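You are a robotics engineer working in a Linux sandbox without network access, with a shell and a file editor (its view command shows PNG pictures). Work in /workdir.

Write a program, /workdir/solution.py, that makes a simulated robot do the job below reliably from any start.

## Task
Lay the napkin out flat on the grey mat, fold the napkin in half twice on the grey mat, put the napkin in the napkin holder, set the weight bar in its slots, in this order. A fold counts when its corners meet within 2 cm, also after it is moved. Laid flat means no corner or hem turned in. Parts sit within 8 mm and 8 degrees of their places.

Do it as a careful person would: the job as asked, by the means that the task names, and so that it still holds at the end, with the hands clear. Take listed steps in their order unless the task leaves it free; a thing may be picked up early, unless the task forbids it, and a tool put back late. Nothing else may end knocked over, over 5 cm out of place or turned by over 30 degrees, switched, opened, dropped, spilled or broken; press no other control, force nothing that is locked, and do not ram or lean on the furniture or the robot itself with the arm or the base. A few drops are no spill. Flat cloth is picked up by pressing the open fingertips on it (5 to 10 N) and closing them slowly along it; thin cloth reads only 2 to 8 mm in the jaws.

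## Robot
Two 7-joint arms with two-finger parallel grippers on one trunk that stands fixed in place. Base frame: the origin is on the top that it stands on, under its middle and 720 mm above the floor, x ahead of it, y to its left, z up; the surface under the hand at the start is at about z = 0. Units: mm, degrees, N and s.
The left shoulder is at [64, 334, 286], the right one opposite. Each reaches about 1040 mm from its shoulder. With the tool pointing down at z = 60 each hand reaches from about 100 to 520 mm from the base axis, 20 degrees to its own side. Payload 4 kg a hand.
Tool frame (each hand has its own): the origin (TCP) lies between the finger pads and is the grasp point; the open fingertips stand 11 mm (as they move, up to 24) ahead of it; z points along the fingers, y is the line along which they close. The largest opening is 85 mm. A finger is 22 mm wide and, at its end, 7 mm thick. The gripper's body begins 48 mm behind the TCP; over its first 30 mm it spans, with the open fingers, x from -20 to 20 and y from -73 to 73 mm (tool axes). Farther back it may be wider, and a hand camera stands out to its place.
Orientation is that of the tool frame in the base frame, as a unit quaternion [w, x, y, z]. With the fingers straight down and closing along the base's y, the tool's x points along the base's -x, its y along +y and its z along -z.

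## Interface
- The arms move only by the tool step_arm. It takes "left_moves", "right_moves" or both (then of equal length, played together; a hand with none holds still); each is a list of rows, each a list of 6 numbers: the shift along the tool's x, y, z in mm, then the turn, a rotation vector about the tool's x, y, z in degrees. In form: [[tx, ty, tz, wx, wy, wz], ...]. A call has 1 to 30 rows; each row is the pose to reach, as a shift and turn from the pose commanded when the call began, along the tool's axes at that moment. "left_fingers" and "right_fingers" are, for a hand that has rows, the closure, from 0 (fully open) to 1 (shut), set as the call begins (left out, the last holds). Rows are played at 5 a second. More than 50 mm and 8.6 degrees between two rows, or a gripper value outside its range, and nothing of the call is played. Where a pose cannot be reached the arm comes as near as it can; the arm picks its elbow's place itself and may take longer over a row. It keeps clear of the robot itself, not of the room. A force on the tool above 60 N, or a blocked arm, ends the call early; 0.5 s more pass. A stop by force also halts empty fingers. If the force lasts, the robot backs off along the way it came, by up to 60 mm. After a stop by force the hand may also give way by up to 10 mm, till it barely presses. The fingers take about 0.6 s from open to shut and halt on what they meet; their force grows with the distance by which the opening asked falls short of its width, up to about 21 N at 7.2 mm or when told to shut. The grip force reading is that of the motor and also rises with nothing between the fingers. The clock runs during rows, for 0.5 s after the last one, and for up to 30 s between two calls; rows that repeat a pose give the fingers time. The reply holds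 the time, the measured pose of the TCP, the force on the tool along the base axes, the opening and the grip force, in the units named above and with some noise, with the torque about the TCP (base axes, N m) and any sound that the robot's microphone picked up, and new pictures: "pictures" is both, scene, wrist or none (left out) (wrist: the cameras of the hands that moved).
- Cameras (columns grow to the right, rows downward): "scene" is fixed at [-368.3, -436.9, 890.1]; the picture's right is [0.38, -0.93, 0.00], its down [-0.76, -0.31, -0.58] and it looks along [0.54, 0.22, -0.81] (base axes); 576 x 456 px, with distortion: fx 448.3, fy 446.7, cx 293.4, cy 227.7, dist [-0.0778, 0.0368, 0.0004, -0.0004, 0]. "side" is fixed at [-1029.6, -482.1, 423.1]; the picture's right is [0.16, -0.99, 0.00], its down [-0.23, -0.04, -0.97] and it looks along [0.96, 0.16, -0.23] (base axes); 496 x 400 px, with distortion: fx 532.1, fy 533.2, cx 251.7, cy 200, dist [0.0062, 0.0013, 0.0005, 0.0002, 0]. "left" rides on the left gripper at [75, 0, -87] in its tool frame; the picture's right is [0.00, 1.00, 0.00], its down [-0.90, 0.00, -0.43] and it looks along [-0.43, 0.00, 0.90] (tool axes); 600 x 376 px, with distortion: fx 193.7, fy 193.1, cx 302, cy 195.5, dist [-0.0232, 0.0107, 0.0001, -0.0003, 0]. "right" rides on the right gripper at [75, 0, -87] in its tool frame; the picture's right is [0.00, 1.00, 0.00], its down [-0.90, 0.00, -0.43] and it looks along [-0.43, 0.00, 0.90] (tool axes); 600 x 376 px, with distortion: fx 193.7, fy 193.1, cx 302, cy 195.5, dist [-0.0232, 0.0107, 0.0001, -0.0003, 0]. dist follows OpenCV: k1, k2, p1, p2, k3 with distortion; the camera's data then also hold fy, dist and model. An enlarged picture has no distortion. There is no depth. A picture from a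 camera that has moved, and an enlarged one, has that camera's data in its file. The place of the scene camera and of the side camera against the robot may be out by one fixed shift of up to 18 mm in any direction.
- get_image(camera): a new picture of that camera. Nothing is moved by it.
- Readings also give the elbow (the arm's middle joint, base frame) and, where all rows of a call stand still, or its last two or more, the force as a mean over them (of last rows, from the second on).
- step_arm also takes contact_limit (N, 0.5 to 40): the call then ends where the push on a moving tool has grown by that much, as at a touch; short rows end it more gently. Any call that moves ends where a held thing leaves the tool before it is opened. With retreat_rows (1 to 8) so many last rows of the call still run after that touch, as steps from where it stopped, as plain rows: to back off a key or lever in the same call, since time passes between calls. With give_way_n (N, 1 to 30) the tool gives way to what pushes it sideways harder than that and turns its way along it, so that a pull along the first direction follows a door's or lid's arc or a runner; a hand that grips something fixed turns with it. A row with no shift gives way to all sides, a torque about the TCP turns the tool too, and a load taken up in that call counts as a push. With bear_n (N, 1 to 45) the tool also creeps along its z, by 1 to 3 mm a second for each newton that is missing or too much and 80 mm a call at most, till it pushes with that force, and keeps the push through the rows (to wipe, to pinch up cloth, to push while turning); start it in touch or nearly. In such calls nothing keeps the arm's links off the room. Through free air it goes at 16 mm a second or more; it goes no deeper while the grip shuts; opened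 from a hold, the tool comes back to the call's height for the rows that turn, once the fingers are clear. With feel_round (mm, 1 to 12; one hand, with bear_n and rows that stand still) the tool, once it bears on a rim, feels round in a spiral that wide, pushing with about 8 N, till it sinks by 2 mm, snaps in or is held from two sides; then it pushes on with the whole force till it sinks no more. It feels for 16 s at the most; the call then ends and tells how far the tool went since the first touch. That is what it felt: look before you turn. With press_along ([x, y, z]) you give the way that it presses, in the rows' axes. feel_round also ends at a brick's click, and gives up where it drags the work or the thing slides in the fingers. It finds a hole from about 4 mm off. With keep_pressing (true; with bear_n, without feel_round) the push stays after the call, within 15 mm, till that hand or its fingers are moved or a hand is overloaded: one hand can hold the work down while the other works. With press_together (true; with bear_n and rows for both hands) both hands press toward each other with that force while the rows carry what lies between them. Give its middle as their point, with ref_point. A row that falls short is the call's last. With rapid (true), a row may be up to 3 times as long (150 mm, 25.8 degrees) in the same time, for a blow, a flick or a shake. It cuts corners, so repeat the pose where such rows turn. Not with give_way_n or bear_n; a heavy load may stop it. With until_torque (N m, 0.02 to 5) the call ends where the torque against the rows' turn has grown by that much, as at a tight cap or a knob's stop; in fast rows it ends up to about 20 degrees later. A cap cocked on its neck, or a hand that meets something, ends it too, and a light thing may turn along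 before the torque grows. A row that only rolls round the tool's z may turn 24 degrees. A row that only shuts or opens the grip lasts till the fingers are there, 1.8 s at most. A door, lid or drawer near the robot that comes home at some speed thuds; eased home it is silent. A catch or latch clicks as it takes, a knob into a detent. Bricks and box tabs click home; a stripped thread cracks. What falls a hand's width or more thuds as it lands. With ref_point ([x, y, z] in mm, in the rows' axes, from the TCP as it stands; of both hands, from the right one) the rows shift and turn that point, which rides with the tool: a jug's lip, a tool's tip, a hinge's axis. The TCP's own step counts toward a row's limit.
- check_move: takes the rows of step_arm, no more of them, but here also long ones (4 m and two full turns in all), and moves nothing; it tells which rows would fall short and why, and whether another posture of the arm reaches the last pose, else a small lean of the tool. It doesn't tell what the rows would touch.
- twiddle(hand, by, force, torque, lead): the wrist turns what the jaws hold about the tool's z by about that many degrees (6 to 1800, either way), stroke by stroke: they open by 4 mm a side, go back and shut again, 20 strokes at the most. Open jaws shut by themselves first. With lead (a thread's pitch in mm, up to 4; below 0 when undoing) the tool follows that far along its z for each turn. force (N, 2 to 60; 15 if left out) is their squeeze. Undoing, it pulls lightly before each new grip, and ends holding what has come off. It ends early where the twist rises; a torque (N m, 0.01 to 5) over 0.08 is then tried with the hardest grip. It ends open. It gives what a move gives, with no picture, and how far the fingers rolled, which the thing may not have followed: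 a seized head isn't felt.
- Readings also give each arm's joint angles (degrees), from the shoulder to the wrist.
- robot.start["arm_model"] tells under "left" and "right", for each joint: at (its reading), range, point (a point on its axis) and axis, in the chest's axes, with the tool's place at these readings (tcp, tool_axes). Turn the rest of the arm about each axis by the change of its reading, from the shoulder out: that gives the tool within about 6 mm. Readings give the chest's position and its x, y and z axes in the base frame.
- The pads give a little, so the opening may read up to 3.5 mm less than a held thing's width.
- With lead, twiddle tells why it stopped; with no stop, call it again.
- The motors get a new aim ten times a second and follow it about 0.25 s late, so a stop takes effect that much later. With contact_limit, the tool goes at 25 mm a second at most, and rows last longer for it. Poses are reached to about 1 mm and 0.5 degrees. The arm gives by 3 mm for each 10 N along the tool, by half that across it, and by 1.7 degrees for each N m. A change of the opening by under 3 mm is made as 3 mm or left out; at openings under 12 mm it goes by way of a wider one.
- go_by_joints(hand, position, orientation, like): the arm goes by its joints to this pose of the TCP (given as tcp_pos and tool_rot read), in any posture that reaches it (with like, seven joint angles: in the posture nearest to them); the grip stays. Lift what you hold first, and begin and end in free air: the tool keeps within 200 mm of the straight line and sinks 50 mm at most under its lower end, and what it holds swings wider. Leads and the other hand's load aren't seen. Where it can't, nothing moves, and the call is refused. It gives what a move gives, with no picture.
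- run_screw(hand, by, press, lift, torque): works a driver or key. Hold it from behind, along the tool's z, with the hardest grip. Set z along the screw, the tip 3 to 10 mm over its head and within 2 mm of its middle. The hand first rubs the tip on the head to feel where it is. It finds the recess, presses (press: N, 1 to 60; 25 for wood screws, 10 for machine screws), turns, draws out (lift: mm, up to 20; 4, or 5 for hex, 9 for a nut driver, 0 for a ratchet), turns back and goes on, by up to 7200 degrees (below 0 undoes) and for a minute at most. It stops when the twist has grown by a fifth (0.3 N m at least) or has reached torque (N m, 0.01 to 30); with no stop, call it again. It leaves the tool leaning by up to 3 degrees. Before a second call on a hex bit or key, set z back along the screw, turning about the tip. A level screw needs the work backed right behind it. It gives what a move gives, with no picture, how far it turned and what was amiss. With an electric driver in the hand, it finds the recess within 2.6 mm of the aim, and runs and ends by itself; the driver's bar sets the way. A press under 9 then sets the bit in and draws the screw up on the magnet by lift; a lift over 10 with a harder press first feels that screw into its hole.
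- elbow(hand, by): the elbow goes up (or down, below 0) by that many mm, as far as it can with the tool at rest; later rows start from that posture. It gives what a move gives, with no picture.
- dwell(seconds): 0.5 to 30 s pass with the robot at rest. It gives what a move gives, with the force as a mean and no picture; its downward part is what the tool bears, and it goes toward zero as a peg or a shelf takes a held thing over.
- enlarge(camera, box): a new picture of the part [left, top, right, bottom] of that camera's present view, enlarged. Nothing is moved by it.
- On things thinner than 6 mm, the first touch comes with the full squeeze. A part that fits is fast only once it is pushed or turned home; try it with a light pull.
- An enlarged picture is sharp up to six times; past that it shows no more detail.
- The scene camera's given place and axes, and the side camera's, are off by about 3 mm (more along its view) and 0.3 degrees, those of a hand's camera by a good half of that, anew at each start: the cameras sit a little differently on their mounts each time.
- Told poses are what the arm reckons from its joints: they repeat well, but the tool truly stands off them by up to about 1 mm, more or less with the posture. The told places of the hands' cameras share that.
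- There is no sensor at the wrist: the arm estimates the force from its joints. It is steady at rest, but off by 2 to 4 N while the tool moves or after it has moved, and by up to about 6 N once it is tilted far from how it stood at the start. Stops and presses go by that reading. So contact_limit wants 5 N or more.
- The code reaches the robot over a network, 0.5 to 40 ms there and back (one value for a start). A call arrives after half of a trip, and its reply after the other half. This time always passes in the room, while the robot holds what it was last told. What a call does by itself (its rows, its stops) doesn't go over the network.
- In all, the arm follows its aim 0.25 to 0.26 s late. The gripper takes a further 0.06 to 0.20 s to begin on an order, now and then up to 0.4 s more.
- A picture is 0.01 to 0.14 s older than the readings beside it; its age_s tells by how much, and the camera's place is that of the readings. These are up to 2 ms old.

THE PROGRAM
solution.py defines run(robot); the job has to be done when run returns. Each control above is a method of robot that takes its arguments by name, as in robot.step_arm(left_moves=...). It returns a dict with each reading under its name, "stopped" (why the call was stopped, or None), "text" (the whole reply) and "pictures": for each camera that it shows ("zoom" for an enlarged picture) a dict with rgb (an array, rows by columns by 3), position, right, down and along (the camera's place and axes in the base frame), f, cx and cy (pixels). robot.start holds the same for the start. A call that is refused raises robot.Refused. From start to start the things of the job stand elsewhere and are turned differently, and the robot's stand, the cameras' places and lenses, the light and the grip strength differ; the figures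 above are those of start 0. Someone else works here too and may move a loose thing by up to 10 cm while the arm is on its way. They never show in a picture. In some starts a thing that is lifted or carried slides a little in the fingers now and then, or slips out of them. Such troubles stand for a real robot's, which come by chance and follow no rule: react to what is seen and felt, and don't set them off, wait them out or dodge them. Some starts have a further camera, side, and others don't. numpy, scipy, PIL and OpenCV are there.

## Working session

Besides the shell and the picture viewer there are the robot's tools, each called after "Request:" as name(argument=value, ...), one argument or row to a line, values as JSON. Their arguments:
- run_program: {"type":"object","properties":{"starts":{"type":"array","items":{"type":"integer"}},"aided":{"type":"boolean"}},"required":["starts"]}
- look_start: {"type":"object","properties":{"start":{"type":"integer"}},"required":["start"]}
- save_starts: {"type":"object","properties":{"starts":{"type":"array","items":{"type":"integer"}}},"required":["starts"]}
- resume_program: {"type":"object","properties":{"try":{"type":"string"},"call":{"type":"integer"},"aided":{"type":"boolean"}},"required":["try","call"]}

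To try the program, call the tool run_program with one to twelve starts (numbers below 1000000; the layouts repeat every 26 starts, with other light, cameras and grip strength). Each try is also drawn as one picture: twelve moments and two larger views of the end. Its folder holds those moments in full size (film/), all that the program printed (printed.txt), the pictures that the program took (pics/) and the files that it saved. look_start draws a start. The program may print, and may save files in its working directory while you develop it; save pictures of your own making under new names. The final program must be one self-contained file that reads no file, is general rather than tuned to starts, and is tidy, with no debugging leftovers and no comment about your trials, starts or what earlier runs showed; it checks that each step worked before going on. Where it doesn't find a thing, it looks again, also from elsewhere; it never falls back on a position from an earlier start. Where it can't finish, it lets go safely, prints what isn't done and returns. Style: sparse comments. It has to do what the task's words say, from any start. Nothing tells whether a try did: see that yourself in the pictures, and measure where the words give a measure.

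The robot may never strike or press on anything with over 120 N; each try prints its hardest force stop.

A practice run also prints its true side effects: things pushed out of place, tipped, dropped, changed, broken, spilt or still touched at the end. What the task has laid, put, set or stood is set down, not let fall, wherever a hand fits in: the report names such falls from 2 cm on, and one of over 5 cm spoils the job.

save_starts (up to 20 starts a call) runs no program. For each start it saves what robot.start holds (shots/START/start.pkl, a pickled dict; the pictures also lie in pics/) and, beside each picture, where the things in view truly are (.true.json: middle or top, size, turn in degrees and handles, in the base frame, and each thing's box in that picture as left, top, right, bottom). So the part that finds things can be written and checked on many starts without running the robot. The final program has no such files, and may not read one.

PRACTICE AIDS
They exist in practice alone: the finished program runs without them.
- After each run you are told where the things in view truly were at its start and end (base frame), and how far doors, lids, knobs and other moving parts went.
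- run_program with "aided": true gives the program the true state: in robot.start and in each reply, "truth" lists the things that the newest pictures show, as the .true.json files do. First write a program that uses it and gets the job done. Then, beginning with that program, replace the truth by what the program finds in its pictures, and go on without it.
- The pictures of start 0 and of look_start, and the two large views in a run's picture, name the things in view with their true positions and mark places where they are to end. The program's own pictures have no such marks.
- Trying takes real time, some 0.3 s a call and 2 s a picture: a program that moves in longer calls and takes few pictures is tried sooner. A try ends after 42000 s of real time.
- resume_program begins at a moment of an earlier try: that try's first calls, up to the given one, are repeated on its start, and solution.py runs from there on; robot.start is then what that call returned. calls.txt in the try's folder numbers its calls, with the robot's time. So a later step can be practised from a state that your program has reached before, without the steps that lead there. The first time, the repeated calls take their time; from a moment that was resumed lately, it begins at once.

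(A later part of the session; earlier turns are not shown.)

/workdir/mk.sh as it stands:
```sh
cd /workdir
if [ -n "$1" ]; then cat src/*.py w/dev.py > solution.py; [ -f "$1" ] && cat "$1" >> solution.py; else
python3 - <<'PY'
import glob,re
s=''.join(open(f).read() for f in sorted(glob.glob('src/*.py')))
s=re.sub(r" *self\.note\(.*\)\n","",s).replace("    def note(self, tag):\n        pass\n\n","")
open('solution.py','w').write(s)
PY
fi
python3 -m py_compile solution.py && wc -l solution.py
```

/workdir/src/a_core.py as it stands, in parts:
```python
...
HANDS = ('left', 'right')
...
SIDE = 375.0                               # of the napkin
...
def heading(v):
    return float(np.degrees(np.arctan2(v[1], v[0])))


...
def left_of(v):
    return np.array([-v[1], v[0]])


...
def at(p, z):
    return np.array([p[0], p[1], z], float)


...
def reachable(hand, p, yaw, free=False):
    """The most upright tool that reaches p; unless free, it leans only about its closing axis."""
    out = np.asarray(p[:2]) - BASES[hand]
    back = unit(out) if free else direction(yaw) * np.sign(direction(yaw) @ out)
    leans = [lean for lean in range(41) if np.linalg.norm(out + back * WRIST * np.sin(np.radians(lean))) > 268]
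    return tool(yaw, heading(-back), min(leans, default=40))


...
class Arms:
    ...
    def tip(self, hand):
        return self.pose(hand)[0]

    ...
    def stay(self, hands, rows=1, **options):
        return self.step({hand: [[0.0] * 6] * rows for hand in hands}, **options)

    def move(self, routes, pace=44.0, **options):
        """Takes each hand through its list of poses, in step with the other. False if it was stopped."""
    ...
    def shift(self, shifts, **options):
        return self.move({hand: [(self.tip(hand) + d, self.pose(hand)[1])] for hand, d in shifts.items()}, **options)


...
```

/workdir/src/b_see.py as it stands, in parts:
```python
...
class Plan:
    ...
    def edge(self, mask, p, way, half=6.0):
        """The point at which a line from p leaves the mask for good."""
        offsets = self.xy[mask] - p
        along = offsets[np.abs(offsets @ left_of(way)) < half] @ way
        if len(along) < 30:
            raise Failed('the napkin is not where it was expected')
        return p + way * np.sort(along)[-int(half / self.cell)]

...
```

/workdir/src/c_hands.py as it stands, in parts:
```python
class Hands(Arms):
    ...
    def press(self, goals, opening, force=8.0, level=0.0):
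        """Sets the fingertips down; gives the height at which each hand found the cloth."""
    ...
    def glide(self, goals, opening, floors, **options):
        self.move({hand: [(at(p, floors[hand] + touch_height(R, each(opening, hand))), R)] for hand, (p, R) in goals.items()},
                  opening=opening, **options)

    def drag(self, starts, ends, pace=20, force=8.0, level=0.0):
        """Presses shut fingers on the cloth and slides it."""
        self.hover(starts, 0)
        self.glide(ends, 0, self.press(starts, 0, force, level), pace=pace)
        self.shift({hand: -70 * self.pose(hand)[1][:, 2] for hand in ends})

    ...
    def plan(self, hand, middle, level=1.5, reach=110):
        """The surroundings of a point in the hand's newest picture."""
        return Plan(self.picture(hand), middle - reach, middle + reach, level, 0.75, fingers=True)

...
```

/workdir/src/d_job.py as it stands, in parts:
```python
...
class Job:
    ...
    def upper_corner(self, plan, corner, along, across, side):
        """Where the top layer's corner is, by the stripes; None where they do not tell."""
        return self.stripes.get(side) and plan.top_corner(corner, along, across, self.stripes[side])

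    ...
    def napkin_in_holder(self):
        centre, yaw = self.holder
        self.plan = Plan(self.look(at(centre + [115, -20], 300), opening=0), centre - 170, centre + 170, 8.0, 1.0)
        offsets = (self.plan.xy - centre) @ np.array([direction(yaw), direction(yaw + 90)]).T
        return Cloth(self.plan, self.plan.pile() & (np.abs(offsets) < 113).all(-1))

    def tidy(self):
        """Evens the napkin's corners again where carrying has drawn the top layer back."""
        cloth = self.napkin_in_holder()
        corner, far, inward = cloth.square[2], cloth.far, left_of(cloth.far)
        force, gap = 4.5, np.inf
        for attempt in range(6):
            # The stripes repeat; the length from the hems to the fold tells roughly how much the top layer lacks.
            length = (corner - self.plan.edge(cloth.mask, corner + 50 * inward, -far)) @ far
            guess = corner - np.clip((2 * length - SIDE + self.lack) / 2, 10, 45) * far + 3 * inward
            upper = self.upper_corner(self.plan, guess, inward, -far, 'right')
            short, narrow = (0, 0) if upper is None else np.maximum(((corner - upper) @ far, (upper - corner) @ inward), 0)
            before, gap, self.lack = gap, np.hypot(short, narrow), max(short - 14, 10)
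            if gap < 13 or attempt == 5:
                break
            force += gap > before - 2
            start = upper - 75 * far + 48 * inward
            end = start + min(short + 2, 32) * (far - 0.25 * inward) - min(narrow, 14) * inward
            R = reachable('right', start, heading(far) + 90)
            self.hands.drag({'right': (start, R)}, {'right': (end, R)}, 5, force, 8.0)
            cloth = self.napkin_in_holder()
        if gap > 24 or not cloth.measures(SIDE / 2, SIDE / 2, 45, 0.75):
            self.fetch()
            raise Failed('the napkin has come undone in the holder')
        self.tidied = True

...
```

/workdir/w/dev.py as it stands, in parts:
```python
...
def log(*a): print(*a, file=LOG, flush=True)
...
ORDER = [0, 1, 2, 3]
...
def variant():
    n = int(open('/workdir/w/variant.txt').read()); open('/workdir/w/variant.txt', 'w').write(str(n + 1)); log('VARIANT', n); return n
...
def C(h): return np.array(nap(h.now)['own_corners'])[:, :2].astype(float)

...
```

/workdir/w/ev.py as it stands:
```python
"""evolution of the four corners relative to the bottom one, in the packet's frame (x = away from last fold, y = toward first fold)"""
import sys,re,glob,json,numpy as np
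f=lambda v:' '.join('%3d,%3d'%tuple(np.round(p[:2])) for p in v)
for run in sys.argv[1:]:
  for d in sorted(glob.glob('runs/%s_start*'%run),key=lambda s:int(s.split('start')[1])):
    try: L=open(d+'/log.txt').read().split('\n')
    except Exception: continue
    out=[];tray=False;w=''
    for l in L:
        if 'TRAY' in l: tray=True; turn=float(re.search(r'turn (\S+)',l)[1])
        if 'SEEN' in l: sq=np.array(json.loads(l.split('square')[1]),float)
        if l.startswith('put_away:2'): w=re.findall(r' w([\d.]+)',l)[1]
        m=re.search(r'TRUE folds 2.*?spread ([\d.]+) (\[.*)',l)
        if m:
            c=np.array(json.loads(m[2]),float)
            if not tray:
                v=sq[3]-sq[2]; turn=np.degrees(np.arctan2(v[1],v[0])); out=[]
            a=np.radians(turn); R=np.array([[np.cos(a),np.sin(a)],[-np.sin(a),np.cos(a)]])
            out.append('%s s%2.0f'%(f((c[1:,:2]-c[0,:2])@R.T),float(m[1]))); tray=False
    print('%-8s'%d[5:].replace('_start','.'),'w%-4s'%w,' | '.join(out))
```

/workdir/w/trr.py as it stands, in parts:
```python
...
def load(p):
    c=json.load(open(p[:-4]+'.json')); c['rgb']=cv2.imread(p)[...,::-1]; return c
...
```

View /workdir/w/m0.png

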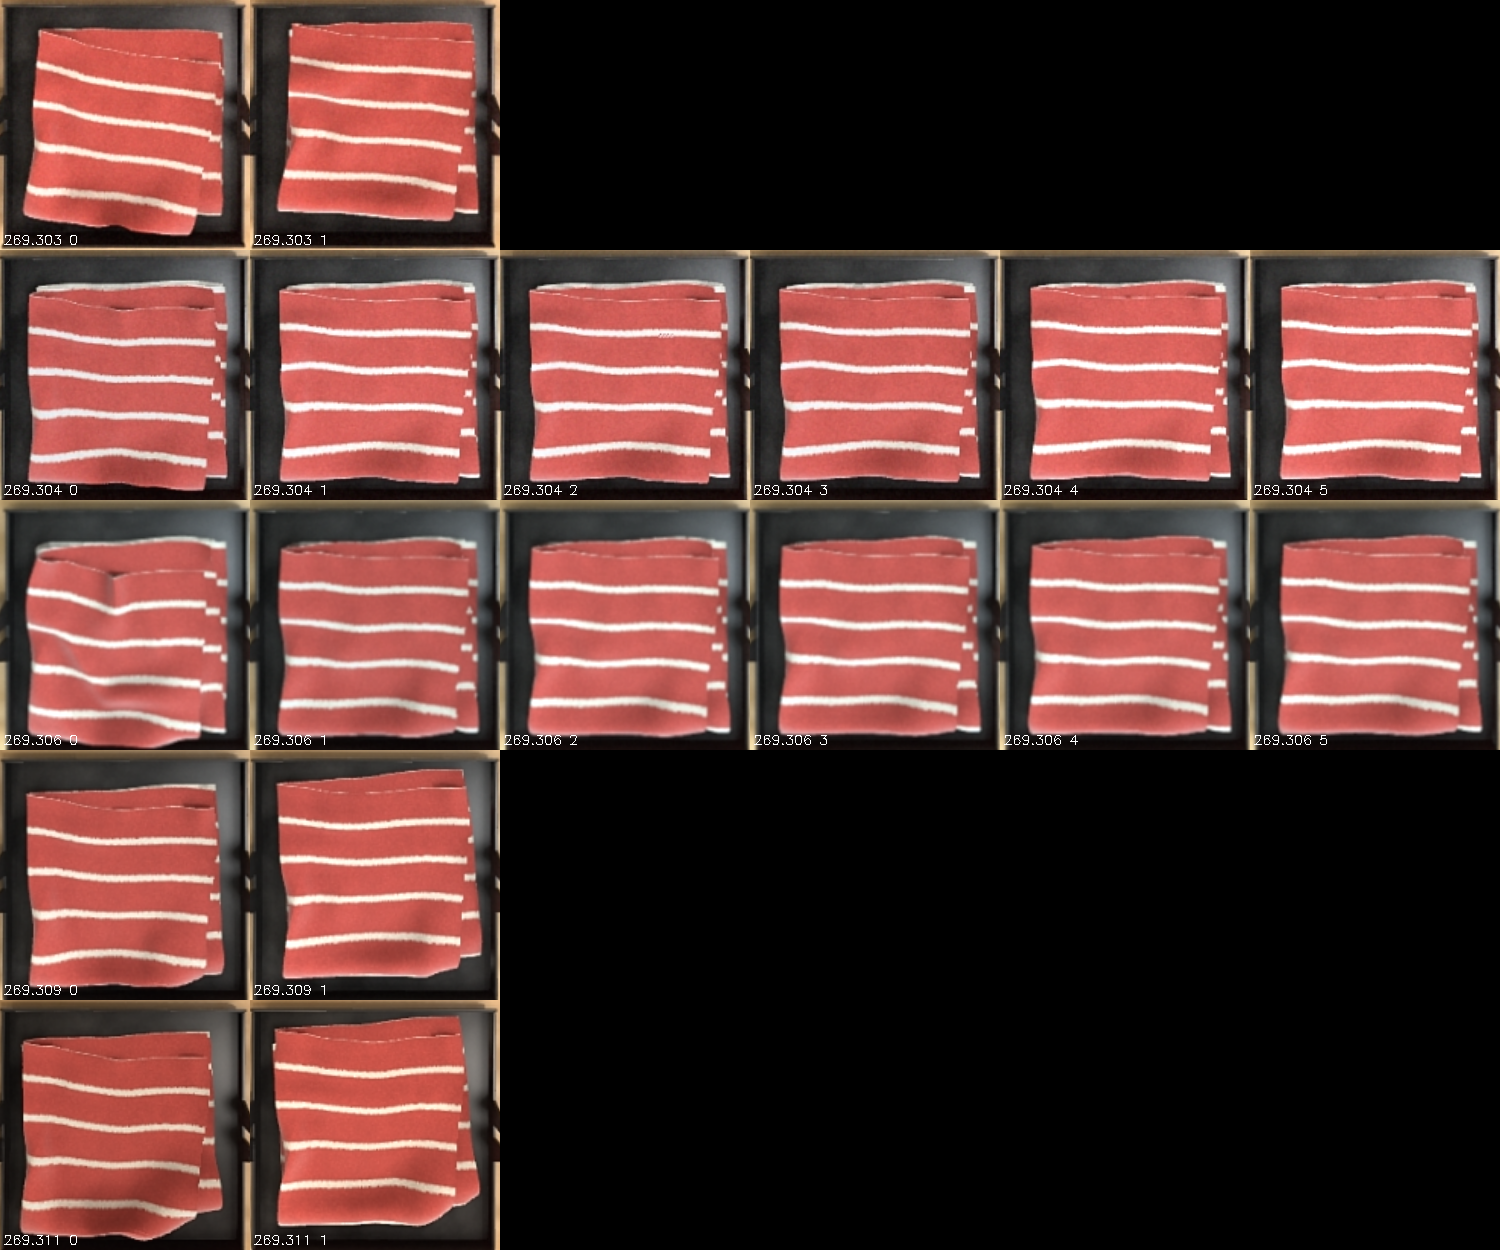

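```bash
cd /workdir && python3 w/ev.py 258 264 | cut -d'|' -f2-
```

```text
 -15,  5  -1,  5   3, -1 s19 |   1,  1   3,  3   3, -1 s 5
258.277  w     
 -20,  2  -5,  2   0, -5 s22 |  -6, -6   4, -2   0, -6 s11
 -27, -1   0, -1   4, -6 s31 | -13, -4   1, -1   4, -6 s18 | -11, -3   2, -2   4, -6 s16 | -11, -3   2, -2   4, -6 s16 | -10, -3   3, -2   5, -6 s16 |  -9, -4   3, -2   5, -6 s15
 -24,  1  -6,  4  -2, -3 s25 |  -8,  3   2,  3  -1, -3 s12
 -30,-11  -8, -8  -1, -7 s32 | -16,-10  -4, -9   1, -7 s19 | -15, -9  -2, -8   1, -7 s18 | -13, -8  -2, -8   1, -7 s16
 -17, -3   1, -4   1, -6 s19 |  -7, -4   1, -4   1, -6 s 9
 -14,  5   2,  2   2, -5 s20 |  -5,  0   4,  0   2, -5 s10
 -21,  2  -5,  3   0, -4 s23 | -21,  3  -5,  3   0, -4 s23 |  -3, -3   6,  0   1, -4 s10
 -32, -8  -4, -3   2, -7 s34 | -10, -4  -3, -4   2, -7 s13 |  -6, -1  -3, -4   2, -7 s11
 -15,  1   4,  2   6, -4 s22 |  -3,  1   6,  2   6, -4 s11
 -21,  2  -9,  0  -1, -1 s22 | -10,  0  -8,  0  -1, -1 s11
 -13,  4   6,  4   2, -3 s19 |  -3,  5   6,  4   2, -3 s10
 -16, -2   2, -1   4, -6 s21 |  -3, -1   3, -1   4, -6 s10
 -17, -5   0, -5   0, -6 s18 |  -6, -6   3, -6   1, -6 s 9
 -26,  0  -2,  2   3, -3 s30 |  -7, -1   0,  2   3, -3 s11 |  -7,  0   1,  1   2, -3 s11
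 -26,  2  -9,  0   0, -4 s27 | -13,  2  -4,  0   3, -3 s18 | -12,  2  -4,  0   3, -3 s17 | -11,  3  -4,  0   3, -3 s17
 -30, -2  -7,  1   2, -5 s32 | -12,  0  -5, -1   2, -5 s16 |  -9,  1  -4, -1   2, -5 s14 |  -8,  1  -4, -1   2, -5 s14 |  -8,  1  -3, -1   2, -5 s14 |  -7,  0  -2, -2   2, -5 s12
 -30, -7  -1, -2   5, -4 s36 | -10, -5   0, -3   6, -4 s17 |  -2, -1   1, -3   6, -4 s10 |   0, -2   2, -4   6, -5 s 8
 -24, -3  -4, -1   1, -7 s26 | -10, -5   2, -2   3, -7 s14 |  -9, -3   2, -2   2, -7 s13
 -15,  6   1,  5   4, -1 s21 |   0,  4   6,  3   4, -1 s 8
 -31, -8   0, -2   1, -6 s33 |  -7, -5   3, -2   2, -6 s10
 -36,  6  -6,  3   6, -3 s43 | -11, -5   2, -1   8, -4 s20 |  -2, -1   5, -2   9, -4 s13
  -7, 14   6,  9   5, -1 s20 |   3,  6   7,  7   5, -1 s10
```

```bash
cd /workdir && cat w/e32.py; for s in 303 306 309 311 304; do python3 - <<E
import glob,json,numpy as np
o=[]
for p in sorted(glob.glob('/workdir/runs/269_start$s/pics/*_right.png')):
    pos=np.array(json.load(open(p[:-4]+'.json'))['position'])
    if abs(pos[0]-215)<10 and abs(pos[2]-300)<10: o.append((p[-13:-10],json.load(open(p[:-4]+'.json')).get('time')))
print($s,o)
E
n=$(grep enlarge runs/269_start$s/calls.txt | tail -1 | cut -d' ' -f1); sed -n "$n,$((n+32))p" runs/269_start$s/calls.txt | awk '{printf "%s:%.1f ",$1,$2-p; p=$2}'; echo; done
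```

```text
_init = Job.__init__
def init(self, robot):
    _init(self, robot); self.parked = self.stowed = True; self.folds = 2; self.lack = 30
    self.mat = np.array([182., -180]); self.stripes = {'left': 43., 'right': 35.}
    self.hands.stay(HANDS, pictures='wrist'); self.holder = np.array([100., -580]), 0.
Job.__init__ = init
VARS = eval(open('/workdir/w/vars.txt').read())
def tidy(self):
    h = self.hands; cloth = self.napkin_in_holder(); strokes = VARS[variant() % len(VARS)]
    c0 = C(h); far, inward = cloth.far, left_of(cloth.far)
    top = np.argmin(c0[:, 0]); low = top ^ 1
    ORDER[:] = [low, top, 3 - top, 3 - low]; c = C(h)
    f = lambda v: ' '.join('%3d,%3d' % tuple(p) for p in v)
    out = f(c[1:] - c[0])
    for back, side, length, outw, force, pace in strokes:
        start = c[1] - back * far + side * inward
        end = start + length * far - outw * inward
        R = reachable('right', start, heading(far) + 90)
        h.drag({'right': (start, R)}, {'right': (end, R)}, pace, force, 8.0)
        self.napkin_in_holder(); c = C(h)
        out += '\n   %s -> %s' % ((back, side, length, outw, force, pace), f(c[1:] - c[0]))
    print(out)
    self.done = True
Job.tidy = tidy
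303 [('170', None), ('180', None)]
118:228.0 119:3.0 120:1.6 121:3.4 122:2.9 123:1.5 124:1.0 125:0.9 126:2.0 127:1.3 128:1.3 129:0.9 130:1.1 131:1.1 132:1.2 133:5.0 134:5.7 135:1.1 136:1.1 137:1.1 138:4.4 139:3.7 140:1.1 141:0.9 142:0.9 143:0.9 144:0.9 145:2.1 146:1.1 147:2.9 148:1.3 149:5.5 150:2.9 
306 [('166', None), ('176', None), ('183', None), ('190', None), ('198', None), ('206', None)]
121:225.7 122:3.0 123:1.7 124:3.5 125:3.1 126:1.5 127:0.9 128:1.0 129:1.1 130:5.0 131:5.9 132:1.2 133:0.9 134:1.9 135:3.6 136:3.8 137:1.1 138:0.9 139:0.9 140:0.9 141:1.0 142:2.1 143:0.9 144:2.9 145:2.9 146:1.2 147:0.9 148:1.5 149:0.9 150:2.9 151:3.2 152:1.1 153:0.9 
309 [('176', None), ('184', None)]
129:246.7 130:2.9 131:1.6 132:3.5 133:3.1 134:1.5 135:0.9 136:0.9 137:1.4 138:5.3 139:5.8 140:1.1 141:0.9 142:1.3 143:3.6 144:3.1 145:1.2 146:0.9 147:0.9 148:1.7 149:0.9 150:3.2 151:1.3 152:5.3 153:2.9 154:1.8 155:3.4 156:1.1 157:3.2 158:1.2 159:1.8 160:1.1 161:6.5 
311 [('180', None), ('188', None)]
128:254.0 129:3.0 130:1.6 131:3.3 132:3.1 133:1.5 134:0.9 135:0.9 136:1.3 137:1.4 138:0.9 139:0.9 140:0.9 141:1.1 142:1.1 143:5.2 144:5.5 145:1.1 146:1.1 147:1.8 148:3.7 149:3.9 150:1.8 151:0.9 152:0.9 153:1.8 154:0.9 155:3.1 156:1.5 157:5.3 158:3.0 159:1.8 160:3.3 
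304 [('176', None), ('184', None), ('190', None), ('198', None), ('206', None), ('213', None)]
129:248.4 130:3.0 131:1.8 132:3.3 133:3.1 134:1.6 135:0.9 136:1.0 137:1.1 138:5.0 139:6.0 140:1.1 141:0.9 142:1.1 143:3.8 144:2.9 145:1.1 146:1.0 147:0.9 148:1.9 149:0.9 150:2.9 151:2.9 152:1.2 153:0.9 154:1.5 155:0.9 156:2.9 157:3.0 158:1.1 159:0.9 160:0.9 161:1.5 
```

```bash
cd /workdir && cat > w/e40.py <<'E'

NOTES = ()
VARS = eval(open('/workdir/w/vars.txt').read())
def run(robot):
    job = Job(robot); h = job.hands; job.folds = 2; job.holder = np.array([100., -580]), 0.
    h.stay(HANDS, pictures='wrist')
    cloth = job.napkin_in_holder(); far, inward = cloth.far, left_of(cloth.far)
    c0 = C(h); top = np.argmin(c0[:, 0]); low = top ^ 1; ORDER[:] = [low, top, 3 - top, 3 - low]
    f = lambda v: ' '.join('%3d' % p for p in v)
    for back, side, length, force, undo in VARS[variant() % len(VARS)]:
        c = C(h); start = c[1] - back * far + side * inward; R = reachable('right', start, heading(far) + 90)
        h.move({'right': [(at(start, 75), R)]}, opening=0); f0 = h.force('right')[2]
        floors = h.press({'right': (start, R)}, 0, force, 8.0); f1 = h.force('right')[2]
        h.glide({'right': (start + length * far, R)}, 0, floors, pace=5); d = C(h); f2 = h.force('right'); z2 = h.tip('right')[2]
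        if undo: h.glide({'right': (start, R)}, 0, floors, pace=5)
        h.shift({'right': (0, 0, 60)}); e = C(h)
        log('  X', (back, side, length, force), 'state', f((c[1:] - c[0])[:, 0]), 'F %.1f %.1f %.1f Fx %.1f z %.1f %.1f' % (f0, f1, f2[2], f2[0], floors['right'], z2), 'moved', f((d - c)[:, 0]), 'left', f((e - c)[:, 0]))
E
echo 0 > w/variant.txt; echo "[[(b,s,14,F,1) for b,s in ((75,48),(90,48),(105,48),(75,32),(75,64),(60,48)) for F in (3,4.5)]]" > w/vars.txt; sh mk.sh w/e40.py
```

```text
1552 solution.py
```

Request:
resume_program(
  try="269_start311",
  call=148,
  aided=true,
)

```text
start 311: the program ran to its end; ended at 379 s after 84 calls; force stops 0; side effects: none; picture: runs/270_start311/film.png
truly, at the start (base frame, mm): napkin middle [247.0, -68.0, 10.0], its own corners [[165.0, 106.0, 1.0], [92.0, -159.0, 2.0], [211.0, -177.0, 2.0], [344.0, 56.0, 4.0]], 53% lying open; grey mat top [182.0, -180.0, 0.0], turned -90.0 degrees; napkin holder top [100.0, -580.0, 4.0], turned -90.0 degrees; weight bar middle [290.0, -459.0, 17.0], turned -103.0 degrees
truly, at the end (base frame, mm): napkin middle [100.0, -576.0, 8.0], its own corners [[192.0, -662.0, 5.0], [191.0, -655.0, 9.0], [196.0, -664.0, 8.0], [196.0, -666.0, 5.0]], 26% lying open; grey mat top [182.0, -180.0, 0.0], turned -90.0 degrees; napkin holder top [100.0, -580.0, 4.0], turned -90.0 degrees; weight bar middle [597.0, -570.0, 17.0], turned 90.0 degrees; napkin holder middle [100.0, -580.0, 21.0], turned -90.0 degrees; fittings case leaflet middle [404.0, -480.0, -172.0], turned -90.0 degrees
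```

Request:
resume_program(
  try="269_start309",
  call=143,
  aided=true,
)

```text
start 309: the program ran to its end; ended at 365 s after 84 calls; force stops 0; side effects: none; picture: runs/271_start309/film.png
truly, at the start (base frame, mm): napkin middle [185.0, -159.0, 10.0], its own corners [[74.0, 9.0, 1.0], [41.0, -262.0, 1.0], [164.0, -279.0, 13.0], [278.0, -26.0, 2.0]], 54% lying open; grey mat top [182.0, -180.0, 0.0], turned -90.0 degrees; napkin holder top [100.0, -580.0, 4.0], turned -90.0 degrees; weight bar middle [272.0, -549.0, 17.0], turned -89.0 degrees
truly, at the end (base frame, mm): napkin middle [101.0, -580.0, 9.0], its own corners [[193.0, -669.0, 5.0], [198.0, -653.0, 10.0], [188.0, -667.0, 12.0], [193.0, -670.0, 6.0]], 25% lying open; grey mat top [182.0, -180.0, 0.0], turned -90.0 degrees; napkin holder top [100.0, -580.0, 4.0], turned -90.0 degrees; weight bar middle [597.0, -572.0, 17.0], turned 90.0 degrees; napkin holder middle [100.0, -580.0, 21.0], turned -90.0 degrees; fittings case leaflet middle [404.0, -480.0, -172.0], turned -90.0 degrees
```

Request:
resume_program(
  try="269_start306",
  call=144,
  aided=true,
)

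```text
start 306: the program ran to its end; ended at 360 s after 85 calls; force stops 0; side effects: none; picture: runs/272_start306/film.png
truly, at the start (base frame, mm): napkin middle [206.0, -129.0, 11.0], its own corners [[112.0, 58.0, 1.0], [46.0, -214.0, 1.0], [200.0, -282.0, 4.0], [368.0, 8.0, 4.0]], 58% lying open; grey mat top [182.0, -180.0, 0.0], turned -90.0 degrees; napkin holder top [100.0, -580.0, 4.0], turned -90.0 degrees; weight bar middle [277.0, -476.0, 17.0], turned -90.0 degrees; napkin holder middle [100.0, -580.0, 21.0], turned -90.0 degrees
truly, at the end (base frame, mm): napkin middle [93.0, -580.0, 8.0], its own corners [[187.0, -667.0, 7.0], [172.0, -665.0, 14.0], [184.0, -663.0, 13.0], [184.0, -679.0, 5.0]], 27% lying open; grey mat top [182.0, -180.0, 0.0], turned -90.0 degrees; napkin holder top [100.0, -580.0, 4.0], turned -90.0 degrees; weight bar middle [598.0, -570.0, 17.0], turned 90.0 degrees; napkin holder middle [100.0, -580.0, 21.0], turned -90.0 degrees; fittings case leaflet middle [404.0, -480.0, -172.0], turned -90.0 degrees
```

```bash
cd /workdir && for r in 270 271 272; do echo $r; grep -h "  X" runs/${r}_*/log.txt; done
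```

```text
270
  X (75, 48, 14, 3) state -20   3   4 F -0.4 3.8 2.7 Fx -2.4 z 6.4 6.3 moved   0  12   0   1 left   0   4   0   1
  X (75, 48, 14, 4.5) state -16   3   5 F -1.2 3.8 1.8 Fx -0.1 z 6.2 6.4 moved   0  14   0   0 left   0   3   0   0
  X (90, 48, 14, 3) state -13   3   5 F -1.3 2.9 2.3 Fx -3.4 z 6.6 6.4 moved   0   7   1   0 left   0   3   1   0
  X (90, 48, 14, 4.5) state -10   4   5 F -1.6 6.0 6.3 Fx -4.6 z 6.2 5.9 moved   1   4   0   0 left   1   4   0   0
  X (105, 48, 14, 3) state  -7   3   4 F -2.2 0.9 -0.8 Fx -1.2 z 6.9 7.1 moved   0   4   0   0 left   0  -1   0   0
  X (105, 48, 14, 4.5) state  -8   3   4 F -2.2 3.9 2.8 Fx -3.0 z 6.4 6.3 moved   0   8   0   0 left   0   3   0   0
  X (75, 32, 14, 3) state  -5   3   4 F -0.7 0.6 -1.0 Fx -2.3 z 8.3 8.3 moved   0   0   0   0 left   0   0   0   0
  X (75, 32, 14, 4.5) state  -5   3   4 F -1.1 3.5 2.7 Fx -2.7 z 6.6 6.5 moved   0  14   0   0 left   0   2   0   0
  X (75, 64, 14, 3) state  -3   3   4 F 0.0 1.1 -1.7 Fx -1.7 z 8.6 9.5 moved   0   0   0   0 left   0   0   0   0
  X (75, 64, 14, 4.5) state  -3   3   4 F -1.4 2.9 1.0 Fx -2.5 z 6.3 6.3 moved   0  14   1   0 left   0   2   0   0
  X (60, 48, 14, 3) state  -1   3   4 F 0.6 0.7 0.9 Fx -0.8 z 7.5 7.3 moved   0   0   0   0 left   0  -2   0   0
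  X (60, 48, 14, 4.5) state  -3   3   4 F -1.4 4.3 1.1 Fx -3.2 z 6.2 6.4 moved   0  14   1   0 left   0   2   1   0
271
  X (75, 48, 14, 3) state -22  -5   0 F -2.0 4.6 4.0 Fx -2.3 z 6.0 6.0 moved   0  15   1   0 left   0   4   1   0
  X (75, 48, 14, 4.5) state -18  -4   0 F -0.9 2.5 1.9 Fx -2.0 z 6.2 6.1 moved   0  15   0   1 left   0   3   0   0
  X (90, 48, 14, 3) state -15  -4   0 F 0.4 3.2 4.9 Fx -4.1 z 6.2 6.1 moved   1  10   0   1 left   0   3   0   0
  X (90, 48, 14, 4.5) state -12  -4   0 F 0.1 5.9 5.4 Fx -3.6 z 6.0 5.8 moved   1  12   3   1 left   0   4   2   1
  X (105, 48, 14, 3) state  -8  -2   1 F -1.4 2.1 1.9 Fx -2.5 z 6.1 6.2 moved   1  12   1   0 left   1   4   1   0
  X (105, 48, 14, 4.5) state  -5  -2   0 F -1.8 4.8 5.0 Fx -2.3 z 5.9 6.1 moved   0  11   0   0 left   0   2  -3  -1
  X (75, 32, 14, 3) state  -3  -5  -1 F -0.4 3.7 4.1 Fx -2.6 z 6.2 6.2 moved   0  13   1   1 left   0   3   0   1
  X (75, 32, 14, 4.5) state   0  -5   0 F -1.2 2.1 0.8 Fx -1.9 z 6.3 6.3 moved   0  13   1   0 left   0   0   0   0
  X (75, 64, 14, 3) state   0  -5   0 F -0.7 2.7 2.7 Fx -1.6 z 6.1 6.1 moved   0  12   1   0 left   0   2   0   0
  X (75, 64, 14, 4.5) state   2  -5   0 F -1.2 5.0 6.0 Fx -3.0 z 6.0 5.9 moved   0  11   1   0 left   0   0   0   0
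  X (60, 48, 14, 3) state   2  -5   0 F -2.4 4.0 4.8 Fx -2.3 z 5.8 5.9 moved   0  12   1   0 left   0   2   0   0
  X (60, 48, 14, 4.5) state   4  -5   0 F -1.5 6.5 7.8 Fx -4.3 z 5.8 6.1 moved   0  10   1   0 left   0   1   0   0
272
  X (75, 48, 14, 3) state -19  -4  -3 F 1.4 1.4 1.9 Fx 1.0 z 9.2 9.2 moved   0   0   0   0 left   0   0   0   0
  X (75, 48, 14, 4.5) state -19  -4  -3 F -0.1 3.8 4.0 Fx -0.7 z 6.3 6.5 moved   0  13   0   0 left   0   3   0   0
  X (90, 48, 14, 3) state -16  -4  -3 F -0.5 0.9 1.1 Fx 1.1 z 8.8 9.0 moved   0   0   0   0 left   0   0   0   0
  X (90, 48, 14, 4.5) state -16  -4  -3 F 0.6 3.1 5.1 Fx -0.9 z 6.5 6.4 moved   0  11   0   1 left   0   2   0   0
  X (105, 48, 14, 3) state -14  -4  -3 F 1.0 0.6 1.0 Fx 2.1 z 8.2 8.2 moved   0   0   0   0 left   0   0   0   0
  X (105, 48, 14, 4.5) state -14  -4  -3 F 0.0 2.3 1.3 Fx 0.2 z 6.8 6.8 moved   0   3   1   0 left   0  -2   0   0
  X (75, 32, 14, 3) state -16  -4  -3 F 0.5 1.7 0.3 Fx 1.0 z 9.2 8.8 moved   0   0   0   0 left   0   0   0   0
  X (75, 32, 14, 4.5) state -16  -4  -3 F 1.2 2.1 0.7 Fx 1.6 z 6.8 7.1 moved   0  14   1   0 left   0   0   1   0
  X (75, 64, 14, 3) state -16  -3  -3 F -0.2 1.1 1.1 Fx 0.9 z 8.4 8.7 moved   0   0   0   0 left   0   0   0   0
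  X (75, 64, 14, 4.5) state -16  -3  -3 F 1.1 2.9 3.3 Fx 0.5 z 6.3 6.2 moved   0  12   0   1 left   0   2   0   0
  X (60, 48, 14, 3) state -14  -3  -3 F 0.9 1.0 0.9 Fx 0.6 z 8.0 8.1 moved   0   0   0   0 left   0   0   0   0
  X (60, 48, 14, 4.5) state -14  -3  -3 F 0.9 3.1 1.2 Fx 1.0 z 6.4 6.8 moved   0  12   0   1 left   0  -1   0   0
```

```bash
cd /workdir; echo 0 > w/variant.txt; echo "[[(b,s,22,F,1) for b,s in ((72,44),(78,52),(72,54),(80,43),(68,48)) for F in (4.5,7)]]*2+[[(75,48,16,4.5,0),(75,48,16,4.5,0),(75,48,24,4.5,0),(45,30,16,4.5,0),(45,30,16,4.5,0),(25,20,14,4.5,0)]]" > w/vars.txt; sh mk.sh w/e40.py
```

```text
1552 solution.py
```

Request:
resume_program(
  try="269_start311",
  call=148,
  aided=true,
)

```text
start 311: the program ran to its end; ended at 373 s after 70 calls; force stops 0; side effects: none; picture: runs/273_start311/film.png
truly, at the start (base frame, mm): napkin middle [247.0, -68.0, 10.0], its own corners [[165.0, 106.0, 1.0], [92.0, -159.0, 2.0], [211.0, -177.0, 2.0], [344.0, 56.0, 4.0]], 53% lying open; grey mat top [182.0, -180.0, 0.0], turned -90.0 degrees; napkin holder top [100.0, -580.0, 4.0], turned -90.0 degrees; weight bar middle [290.0, -459.0, 17.0], turned -103.0 degrees
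truly, at the end (base frame, mm): napkin middle [103.0, -576.0, 9.0], its own corners [[192.0, -662.0, 5.0], [203.0, -652.0, 7.0], [193.0, -666.0, 7.0], [194.0, -667.0, 6.0]], 26% lying open; grey mat top [182.0, -180.0, 0.0], turned -90.0 degrees; napkin holder top [100.0, -580.0, 4.0], turned -90.0 degrees; weight bar middle [597.0, -570.0, 17.0], turned 90.0 degrees; napkin holder middle [100.0, -580.0, 21.0], turned -90.0 degrees; fittings case leaflet middle [404.0, -480.0, -172.0], turned -90.0 degrees
```

Request:
resume_program(
  try="269_start309",
  call=143,
  aided=true,
)

```text
start 309: the program ran to its end; ended at 355 s after 67 calls; force stops 0; side effects: none; picture: runs/274_start309/film.png
truly, at the start (base frame, mm): napkin middle [185.0, -159.0, 10.0], its own corners [[74.0, 9.0, 1.0], [41.0, -262.0, 1.0], [164.0, -279.0, 13.0], [278.0, -26.0, 2.0]], 54% lying open; grey mat top [182.0, -180.0, 0.0], turned -90.0 degrees; napkin holder top [100.0, -580.0, 4.0], turned -90.0 degrees; weight bar middle [272.0, -549.0, 17.0], turned -89.0 degrees
truly, at the end (base frame, mm): napkin middle [106.0, -581.0, 9.0], its own corners [[193.0, -669.0, 5.0], [203.0, -662.0, 8.0], [206.0, -665.0, 7.0], [193.0, -670.0, 6.0]], 27% lying open; grey mat top [182.0, -180.0, 0.0], turned -90.0 degrees; napkin holder top [100.0, -580.0, 4.0], turned -90.0 degrees; weight bar middle [597.0, -572.0, 17.0], turned 90.0 degrees; napkin holder middle [100.0, -580.0, 21.0], turned -90.0 degrees; fittings case leaflet middle [404.0, -480.0, -172.0], turned -90.0 degrees
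```

Request:
resume_program(
  try="269_start306",
  call=144,
  aided=true,
)

```text
start 306: the program ran to its end; ended at 313 s after 37 calls; force stops 0; side effects: none; picture: runs/275_start306/film.png
truly, at the start (base frame, mm): napkin middle [206.0, -129.0, 11.0], its own corners [[112.0, 58.0, 1.0], [46.0, -214.0, 1.0], [200.0, -282.0, 4.0], [368.0, 8.0, 4.0]], 58% lying open; grey mat top [182.0, -180.0, 0.0], turned -90.0 degrees; napkin holder top [100.0, -580.0, 4.0], turned -90.0 degrees; weight bar middle [277.0, -476.0, 17.0], turned -90.0 degrees; napkin holder middle [100.0, -580.0, 21.0], turned -90.0 degrees
truly, at the end (base frame, mm): napkin middle [100.0, -580.0, 8.0], its own corners [[187.0, -667.0, 5.0], [192.0, -660.0, 12.0], [199.0, -661.0, 10.0], [185.0, -679.0, 5.0]], 27% lying open; grey mat top [182.0, -180.0, 0.0], turned -90.0 degrees; napkin holder top [100.0, -580.0, 4.0], turned -90.0 degrees; weight bar middle [598.0, -570.0, 17.0], turned 90.0 degrees; napkin holder middle [100.0, -580.0, 21.0], turned -90.0 degrees; fittings case leaflet middle [404.0, -480.0, -172.0], turned -90.0 degrees
```

```bash
cd /workdir && for d in $(ls -dt runs/* | head -3 | tac); do echo $d; grep -h "  X" $d/log.txt; done
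```

```text
runs/273_start311
  X (72, 44, 22, 4.5) state -20   3   4 F -0.3 4.5 4.2 Fx -2.5 z 6.3 6.2 moved   1  22   1   1 left   0   4   1   1
  X (72, 44, 22, 7) state -16   4   5 F -2.0 6.1 5.8 Fx -4.0 z 6.2 6.2 moved   1  23   0   0 left   0   7   0   0
  X (78, 52, 22, 4.5) state  -9   4   5 F -1.9 3.3 2.4 Fx -3.6 z 6.4 6.2 moved   1  23   0   0 left   1   3  -1   0
  X (78, 52, 22, 7) state  -7   2   4 F -1.8 7.1 5.6 Fx -4.9 z 6.1 6.1 moved   0  21   1   0 left   0   3   0   0
  X (72, 54, 22, 4.5) state  -4   2   4 F -1.8 2.2 0.3 Fx -0.4 z 6.5 6.4 moved   0  20   0   0 left   0   2   0   0
  X (72, 54, 22, 7) state  -2   2   4 F -2.4 5.0 1.6 Fx -2.7 z 5.9 6.0 moved   0  20   1   0 left   0   3  -1  -1
  X (80, 43, 22, 4.5) state   1   1   3 F -0.6 4.7 3.4 Fx -3.8 z 6.0 6.2 moved   0  20   1   0 left   0   2   0   0
  X (80, 43, 22, 7) state   3   1   3 F -0.6 6.1 6.5 Fx -5.2 z 6.3 6.1 moved   0  19   1   0 left   0   3   1   0
  X (68, 48, 22, 4.5) state   6   2   3 F -1.9 4.1 2.3 Fx -3.2 z 6.3 6.3 moved   0  17   0   0 left   0   3  -3  -1
  X (68, 48, 22, 7) state   9  -1   2 F -0.7 8.5 8.2 Fx -5.4 z 6.0 6.1 moved   0  14   3   0 left   0   2   2   0
runs/274_start309
  X (72, 44, 22, 4.5) state -22  -5   0 F -1.8 2.8 2.7 Fx -0.6 z 5.9 6.3 moved   0  21   1   0 left   0   4   1   0
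  X (72, 44, 22, 7) state -18  -4   0 F -1.3 4.7 2.1 Fx -1.9 z 6.3 6.1 moved   1  22   2   1 left   0   4   1   0
  X (78, 52, 22, 4.5) state -14  -3   0 F -1.0 7.7 8.7 Fx -4.6 z 6.0 5.8 moved   1  17   1   1 left   1   2   1   1
  X (78, 52, 22, 7) state -13  -3   0 F -0.9 5.2 5.1 Fx -2.9 z 6.2 6.0 moved   0  22   1   0 left   0   4   0   0
  X (72, 54, 22, 4.5) state  -9  -3   0 F -0.9 4.4 4.8 Fx -4.4 z 5.9 5.9 moved   0  19  12   0 left   0   4  10   0
  X (72, 54, 22, 7) state  -5   7   0 F -2.8 8.0 7.1 Fx -3.6 z 5.9 5.9 moved   0  19   6   0 left   0   3   5   0
  X (80, 43, 22, 4.5) state  -2  12   0 F -1.2 2.4 1.5 Fx 0.4 z 6.3 6.3 moved   0  19   1   0 left   0   4   1   0
  X (80, 43, 22, 7) state   2  13   0 F -3.1 6.4 4.8 Fx -2.8 z 5.7 6.1 moved   0  19   0   0 left   0   5   0   0
  X (68, 48, 22, 4.5) state   7  13   0 F -1.5 4.2 3.7 Fx -2.1 z 6.0 6.1 moved   0  14   0   0 left   0   2  -3   0
  X (68, 48, 22, 7) state   9  10   0 F -0.6 7.0 7.5 Fx -3.7 z 5.8 5.9 moved   0  12   3   0 left   0   1   3   0
runs/275_start306
  X (75, 48, 16, 4.5) state -19  -4  -3 F 1.4 2.6 3.4 Fx 0.3 z 6.6 6.4 moved   0  15   1   0 left   0   4   1   0
  X (75, 48, 16, 4.5) state -15  -3  -3 F -0.2 4.0 0.9 Fx -0.1 z 6.3 6.6 moved   0  17   0   1 left   0   2   0   0
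  X (75, 48, 24, 4.5) state -13  -3  -3 F 0.1 5.5 6.3 Fx -1.4 z 6.1 6.0 moved   0  24  11   1 left   0  14  12   1
  X (45, 30, 16, 4.5) state   1   9  -2 F 0.8 2.8 4.7 Fx -2.1 z 6.6 6.6 moved   0  16   2   0 left   0   4   2   0
  X (45, 30, 16, 4.5) state   5  11  -2 F 0.8 2.4 1.3 Fx 0.1 z 6.9 7.2 moved   0  13   0   0 left   0   0   0   0
  X (25, 20, 14, 4.5) state   5  11  -2 F -0.4 2.0 0.7 Fx 1.3 z 7.3 7.8 moved   0  14   2   0 left   0   0   1   0
```

```bash
cd /workdir && sed -i "s/        if undo: h.glide/        if undo < 0: h.now = robot.dwell(seconds=-undo)\n        elif undo: h.glide/" w/e40.py; echo 0 > w/variant.txt; echo "[[(75,48,14,4.5,-8),(75,48,14,4.5,0),(75,48,14,4.5,-3)]]" > w/vars.txt; sh mk.sh w/e40.py
```

```text
1553 solution.py
```

Request:
resume_program(
  try="269_start311",
  call=148,
  aided=true,
)

```text
start 311: the program ran to its end; ended at 327 s after 21 calls; force stops 0; side effects: none; picture: runs/276_start311/film.png
truly, at the start (base frame, mm): napkin middle [247.0, -68.0, 10.0], its own corners [[165.0, 106.0, 1.0], [92.0, -159.0, 2.0], [211.0, -177.0, 2.0], [344.0, 56.0, 4.0]], 53% lying open; grey mat top [182.0, -180.0, 0.0], turned -90.0 degrees; napkin holder top [100.0, -580.0, 4.0], turned -90.0 degrees; weight bar middle [290.0, -459.0, 17.0], turned -103.0 degrees
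truly, at the end (base frame, mm): napkin middle [102.0, -575.0, 9.0], its own corners [[192.0, -662.0, 5.0], [200.0, -648.0, 7.0], [195.0, -663.0, 8.0], [196.0, -666.0, 5.0]], 25% lying open; grey mat top [182.0, -180.0, 0.0], turned -90.0 degrees; napkin holder top [100.0, -580.0, 4.0], turned -90.0 degrees; weight bar middle [597.0, -570.0, 17.0], turned 90.0 degrees; napkin holder middle [100.0, -580.0, 21.0], turned -90.0 degrees; fittings case leaflet middle [404.0, -480.0, -172.0], turned -90.0 degrees
```

Request:
resume_program(
  try="269_start309",
  call=143,
  aided=true,
)

```text
start 309: the program ran to its end; ended at 313 s after 21 calls; force stops 0; side effects: none; picture: runs/277_start309/film.png
truly, at the start (base frame, mm): napkin middle [185.0, -159.0, 10.0], its own corners [[74.0, 9.0, 1.0], [41.0, -262.0, 1.0], [164.0, -279.0, 13.0], [278.0, -26.0, 2.0]], 54% lying open; grey mat top [182.0, -180.0, 0.0], turned -90.0 degrees; napkin holder top [100.0, -580.0, 4.0], turned -90.0 degrees; weight bar middle [272.0, -549.0, 17.0], turned -89.0 degrees
truly, at the end (base frame, mm): napkin middle [98.0, -580.0, 8.0], its own corners [[193.0, -669.0, 5.0], [184.0, -662.0, 11.0], [190.0, -665.0, 12.0], [193.0, -669.0, 6.0]], 26% lying open; grey mat top [182.0, -180.0, 0.0], turned -90.0 degrees; napkin holder top [100.0, -580.0, 4.0], turned -90.0 degrees; weight bar middle [597.0, -572.0, 17.0], turned 90.0 degrees; napkin holder middle [100.0, -580.0, 21.0], turned -90.0 degrees; fittings case leaflet middle [404.0, -480.0, -172.0], turned -90.0 degrees
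```

Request:
resume_program(
  try="269_start306",
  call=144,
  aided=true,
)

```text
start 306: the program ran to its end; ended at 309 s after 23 calls; force stops 0; side effects: none; picture: runs/278_start306/film.png
truly, at the start (base frame, mm): napkin middle [206.0, -129.0, 11.0], its own corners [[112.0, 58.0, 1.0], [46.0, -214.0, 1.0], [200.0, -282.0, 4.0], [368.0, 8.0, 4.0]], 58% lying open; grey mat top [182.0, -180.0, 0.0], turned -90.0 degrees; napkin holder top [100.0, -580.0, 4.0], turned -90.0 degrees; weight bar middle [277.0, -476.0, 17.0], turned -90.0 degrees; napkin holder middle [100.0, -580.0, 21.0], turned -90.0 degrees
truly, at the end (base frame, mm): napkin middle [94.0, -580.0, 8.0], its own corners [[187.0, -667.0, 6.0], [176.0, -662.0, 14.0], [183.0, -662.0, 13.0], [185.0, -679.0, 5.0]], 26% lying open; grey mat top [182.0, -180.0, 0.0], turned -90.0 degrees; napkin holder top [100.0, -580.0, 4.0], turned -90.0 degrees; weight bar middle [598.0, -570.0, 17.0], turned 90.0 degrees; napkin holder middle [100.0, -580.0, 21.0], turned -90.0 degrees; fittings case leaflet middle [404.0, -480.0, -172.0], turned -90.0 degrees
```

```bash
cd /workdir && for d in $(ls -dt runs/* | head -3 | tac); do echo $d; grep -h "  X" $d/log.txt; done
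```

```text
runs/276_start311
  X (75, 48, 14, 4.5) state -20   3   4 F -0.4 3.3 2.5 Fx -2.3 z 6.4 6.2 moved   0  13   1   1 left   1  12   1   1
  X (75, 48, 14, 4.5) state  -9   3   4 F -1.0 2.5 2.6 Fx -2.0 z 6.3 6.3 moved   0  15   0   0 left   0  10   0   0
  X (75, 48, 14, 4.5) state   1   3   4 F -2.4 3.1 1.6 Fx -3.0 z 6.2 6.1 moved   0  13   0   0 left   0   7   0   0
runs/277_start309
  X (75, 48, 14, 4.5) state -22  -5   0 F -1.5 6.6 6.8 Fx -3.6 z 5.6 5.8 moved   1  13   1   1 left   1   9   2   1
  X (75, 48, 14, 4.5) state -14  -4   0 F -1.1 5.2 5.8 Fx -3.4 z 6.3 6.0 moved   0  12   0   0 left   0   2   0   0
  X (75, 48, 14, 4.5) state -12  -4   0 F -1.1 2.9 3.4 Fx -2.8 z 6.1 6.0 moved   0  14   1   0 left   0   3   1   0
runs/278_start306
  X (75, 48, 14, 4.5) state -19  -4  -3 F 1.4 2.6 4.5 Fx -0.2 z 6.6 6.3 moved   0  14   0   0 left   0   4   0   1
  X (75, 48, 14, 4.5) state -15  -4  -2 F 0.4 3.7 3.5 Fx -0.8 z 6.2 6.2 moved   0  11   1   0 left   0   2   0   0
  X (75, 48, 14, 4.5) state -13  -4  -2 F 0.5 2.1 0.9 Fx 0.7 z 6.5 6.8 moved   0  13   1   0 left   0   2   0   0
```

```bash
cd /workdir && mkdir -p w/src_269 && cp src/*.py w/src_269/ && python3 - <<'E'
p='src/d_job.py'; s=open(p).read()
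a=s.index("    def tidy(self):"); b=s.index("        if gap > 24 or not cloth.measures")
s=s[:a]+'''    def tidy(self):
        """Evens the corners where carrying has drawn the top layer back. Long strokes would take the inner layers along."""
        cloth = self.napkin_in_holder()
        corner, far, inward = cloth.square[2], cloth.far, left_of(cloth.far)
        force, gap = 4.5, np.inf
        for attempt in range(8):
            # The stripes repeat; the length from the hems to the fold tells roughly how much the top layer lacks.
            length = (corner - self.plan.edge(cloth.mask, corner + 50 * inward, -far)) @ far
            guess = corner - np.clip((2 * length - SIDE + self.lack) / 2, 10, 45) * far + 3 * inward
            upper = self.upper_corner(self.plan, guess, inward, -far, 'right')
            outer = corner + max((cloth.square[2] - corner) @ far - 4, 0) * far
            short, narrow = (0, 0) if upper is None else np.maximum(((outer - upper) @ far, (upper - outer) @ inward), 0)
            before, gap, self.lack = gap, np.hypot(short, narrow), max(short - 9, 10)
            if gap < 13 or attempt == 7:
                break
            force = min(force + (gap > before - 1), 7)
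            start = upper - 75 * far + 48 * inward
            end = start + min(short + 2, 16) * far - np.clip(narrow + short / 4 - 5, 0, 12) * inward
            R = reachable('right', start, heading(far) + 90)
            self.hands.drag({'right': (start, R)}, {'right': (end, R)}, 5, force, 8.0)
            cloth = self.napkin_in_holder()
'''+s[b:]
open(p,'w').write(s)
E
cat > w/e41.py <<'E'

NOTES = ()
def run(robot):
    job = Job(robot); h = job.hands; job.folds = 2; job.stowed = True; job.lack = 30; job.holder = np.array([100., -580]), 0.
    job.stripes = {'left': 43., 'right': 35.}
    h.stay(HANDS, pictures='wrist')
    c0 = C(h); top = np.argmin(c0[:, 0]); low = top ^ 1; ORDER[:] = [low, top, 3 - top, 3 - low]
    job.tidy()
E
sh mk.sh w/e41.py
```

```text
1544 solution.py
```

Request:
resume_program(
  try="269_start311",
  call=148,
  aided=true,
)

```text
start 311: the program ran to its end; ended at 319 s after 16 calls; force stops 0; side effects: none; picture: runs/279_start311/film.png
truly, at the start (base frame, mm): napkin middle [247.0, -68.0, 10.0], its own corners [[165.0, 106.0, 1.0], [92.0, -159.0, 2.0], [211.0, -177.0, 2.0], [344.0, 56.0, 4.0]], 53% lying open; grey mat top [182.0, -180.0, 0.0], turned -90.0 degrees; napkin holder top [100.0, -580.0, 4.0], turned -90.0 degrees; weight bar middle [290.0, -459.0, 17.0], turned -103.0 degrees
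truly, at the end (base frame, mm): napkin middle [104.0, -578.0, 8.0], its own corners [[192.0, -662.0, 5.0], [194.0, -661.0, 8.0], [203.0, -664.0, 7.0], [202.0, -665.0, 5.0]], 26% lying open; grey mat top [182.0, -180.0, 0.0], turned -90.0 degrees; napkin holder top [100.0, -580.0, 4.0], turned -90.0 degrees; weight bar middle [597.0, -570.0, 17.0], turned 90.0 degrees; napkin holder middle [100.0, -580.0, 21.0], turned -90.0 degrees
```

Request:
resume_program(
  try="269_start309",
  call=143,
  aided=true,
)

```text
start 309: the program ran to its end; ended at 305 s after 16 calls; force stops 0; side effects: none; picture: runs/280_start309/film.png
truly, at the start (base frame, mm): napkin middle [185.0, -159.0, 10.0], its own corners [[74.0, 9.0, 1.0], [41.0, -262.0, 1.0], [164.0, -279.0, 13.0], [278.0, -26.0, 2.0]], 54% lying open; grey mat top [182.0, -180.0, 0.0], turned -90.0 degrees; napkin holder top [100.0, -580.0, 4.0], turned -90.0 degrees; weight bar middle [272.0, -549.0, 17.0], turned -89.0 degrees
truly, at the end (base frame, mm): napkin middle [97.0, -580.0, 8.0], its own corners [[193.0, -669.0, 5.0], [181.0, -663.0, 11.0], [188.0, -665.0, 12.0], [193.0, -670.0, 6.0]], 26% lying open; grey mat top [182.0, -180.0, 0.0], turned -90.0 degrees; napkin holder top [100.0, -580.0, 4.0], turned -90.0 degrees; weight bar middle [597.0, -572.0, 17.0], turned 90.0 degrees; napkin holder middle [100.0, -580.0, 21.0], turned -90.0 degrees
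```

Request:
resume_program(
  try="269_start306",
  call=144,
  aided=true,
)

```text
start 306: the program ran to its end; ended at 356 s after 51 calls; force stops 0; side effects: none; picture: runs/281_start306/film.png
truly, at the start (base frame, mm): napkin middle [206.0, -129.0, 11.0], its own corners [[112.0, 58.0, 1.0], [46.0, -214.0, 1.0], [200.0, -282.0, 4.0], [368.0, 8.0, 4.0]], 58% lying open; grey mat top [182.0, -180.0, 0.0], turned -90.0 degrees; napkin holder top [100.0, -580.0, 4.0], turned -90.0 degrees; weight bar middle [277.0, -476.0, 17.0], turned -90.0 degrees; napkin holder middle [100.0, -580.0, 21.0], turned -90.0 degrees
truly, at the end (base frame, mm): napkin middle [95.0, -582.0, 8.0], its own corners [[187.0, -667.0, 6.0], [174.0, -668.0, 14.0], [188.0, -664.0, 13.0], [185.0, -679.0, 5.0]], 27% lying open; grey mat top [182.0, -180.0, 0.0], turned -90.0 degrees; napkin holder top [100.0, -580.0, 4.0], turned -90.0 degrees; weight bar middle [598.0, -570.0, 17.0], turned 90.0 degrees; napkin holder middle [100.0, -580.0, 21.0], turned -90.0 degrees
```

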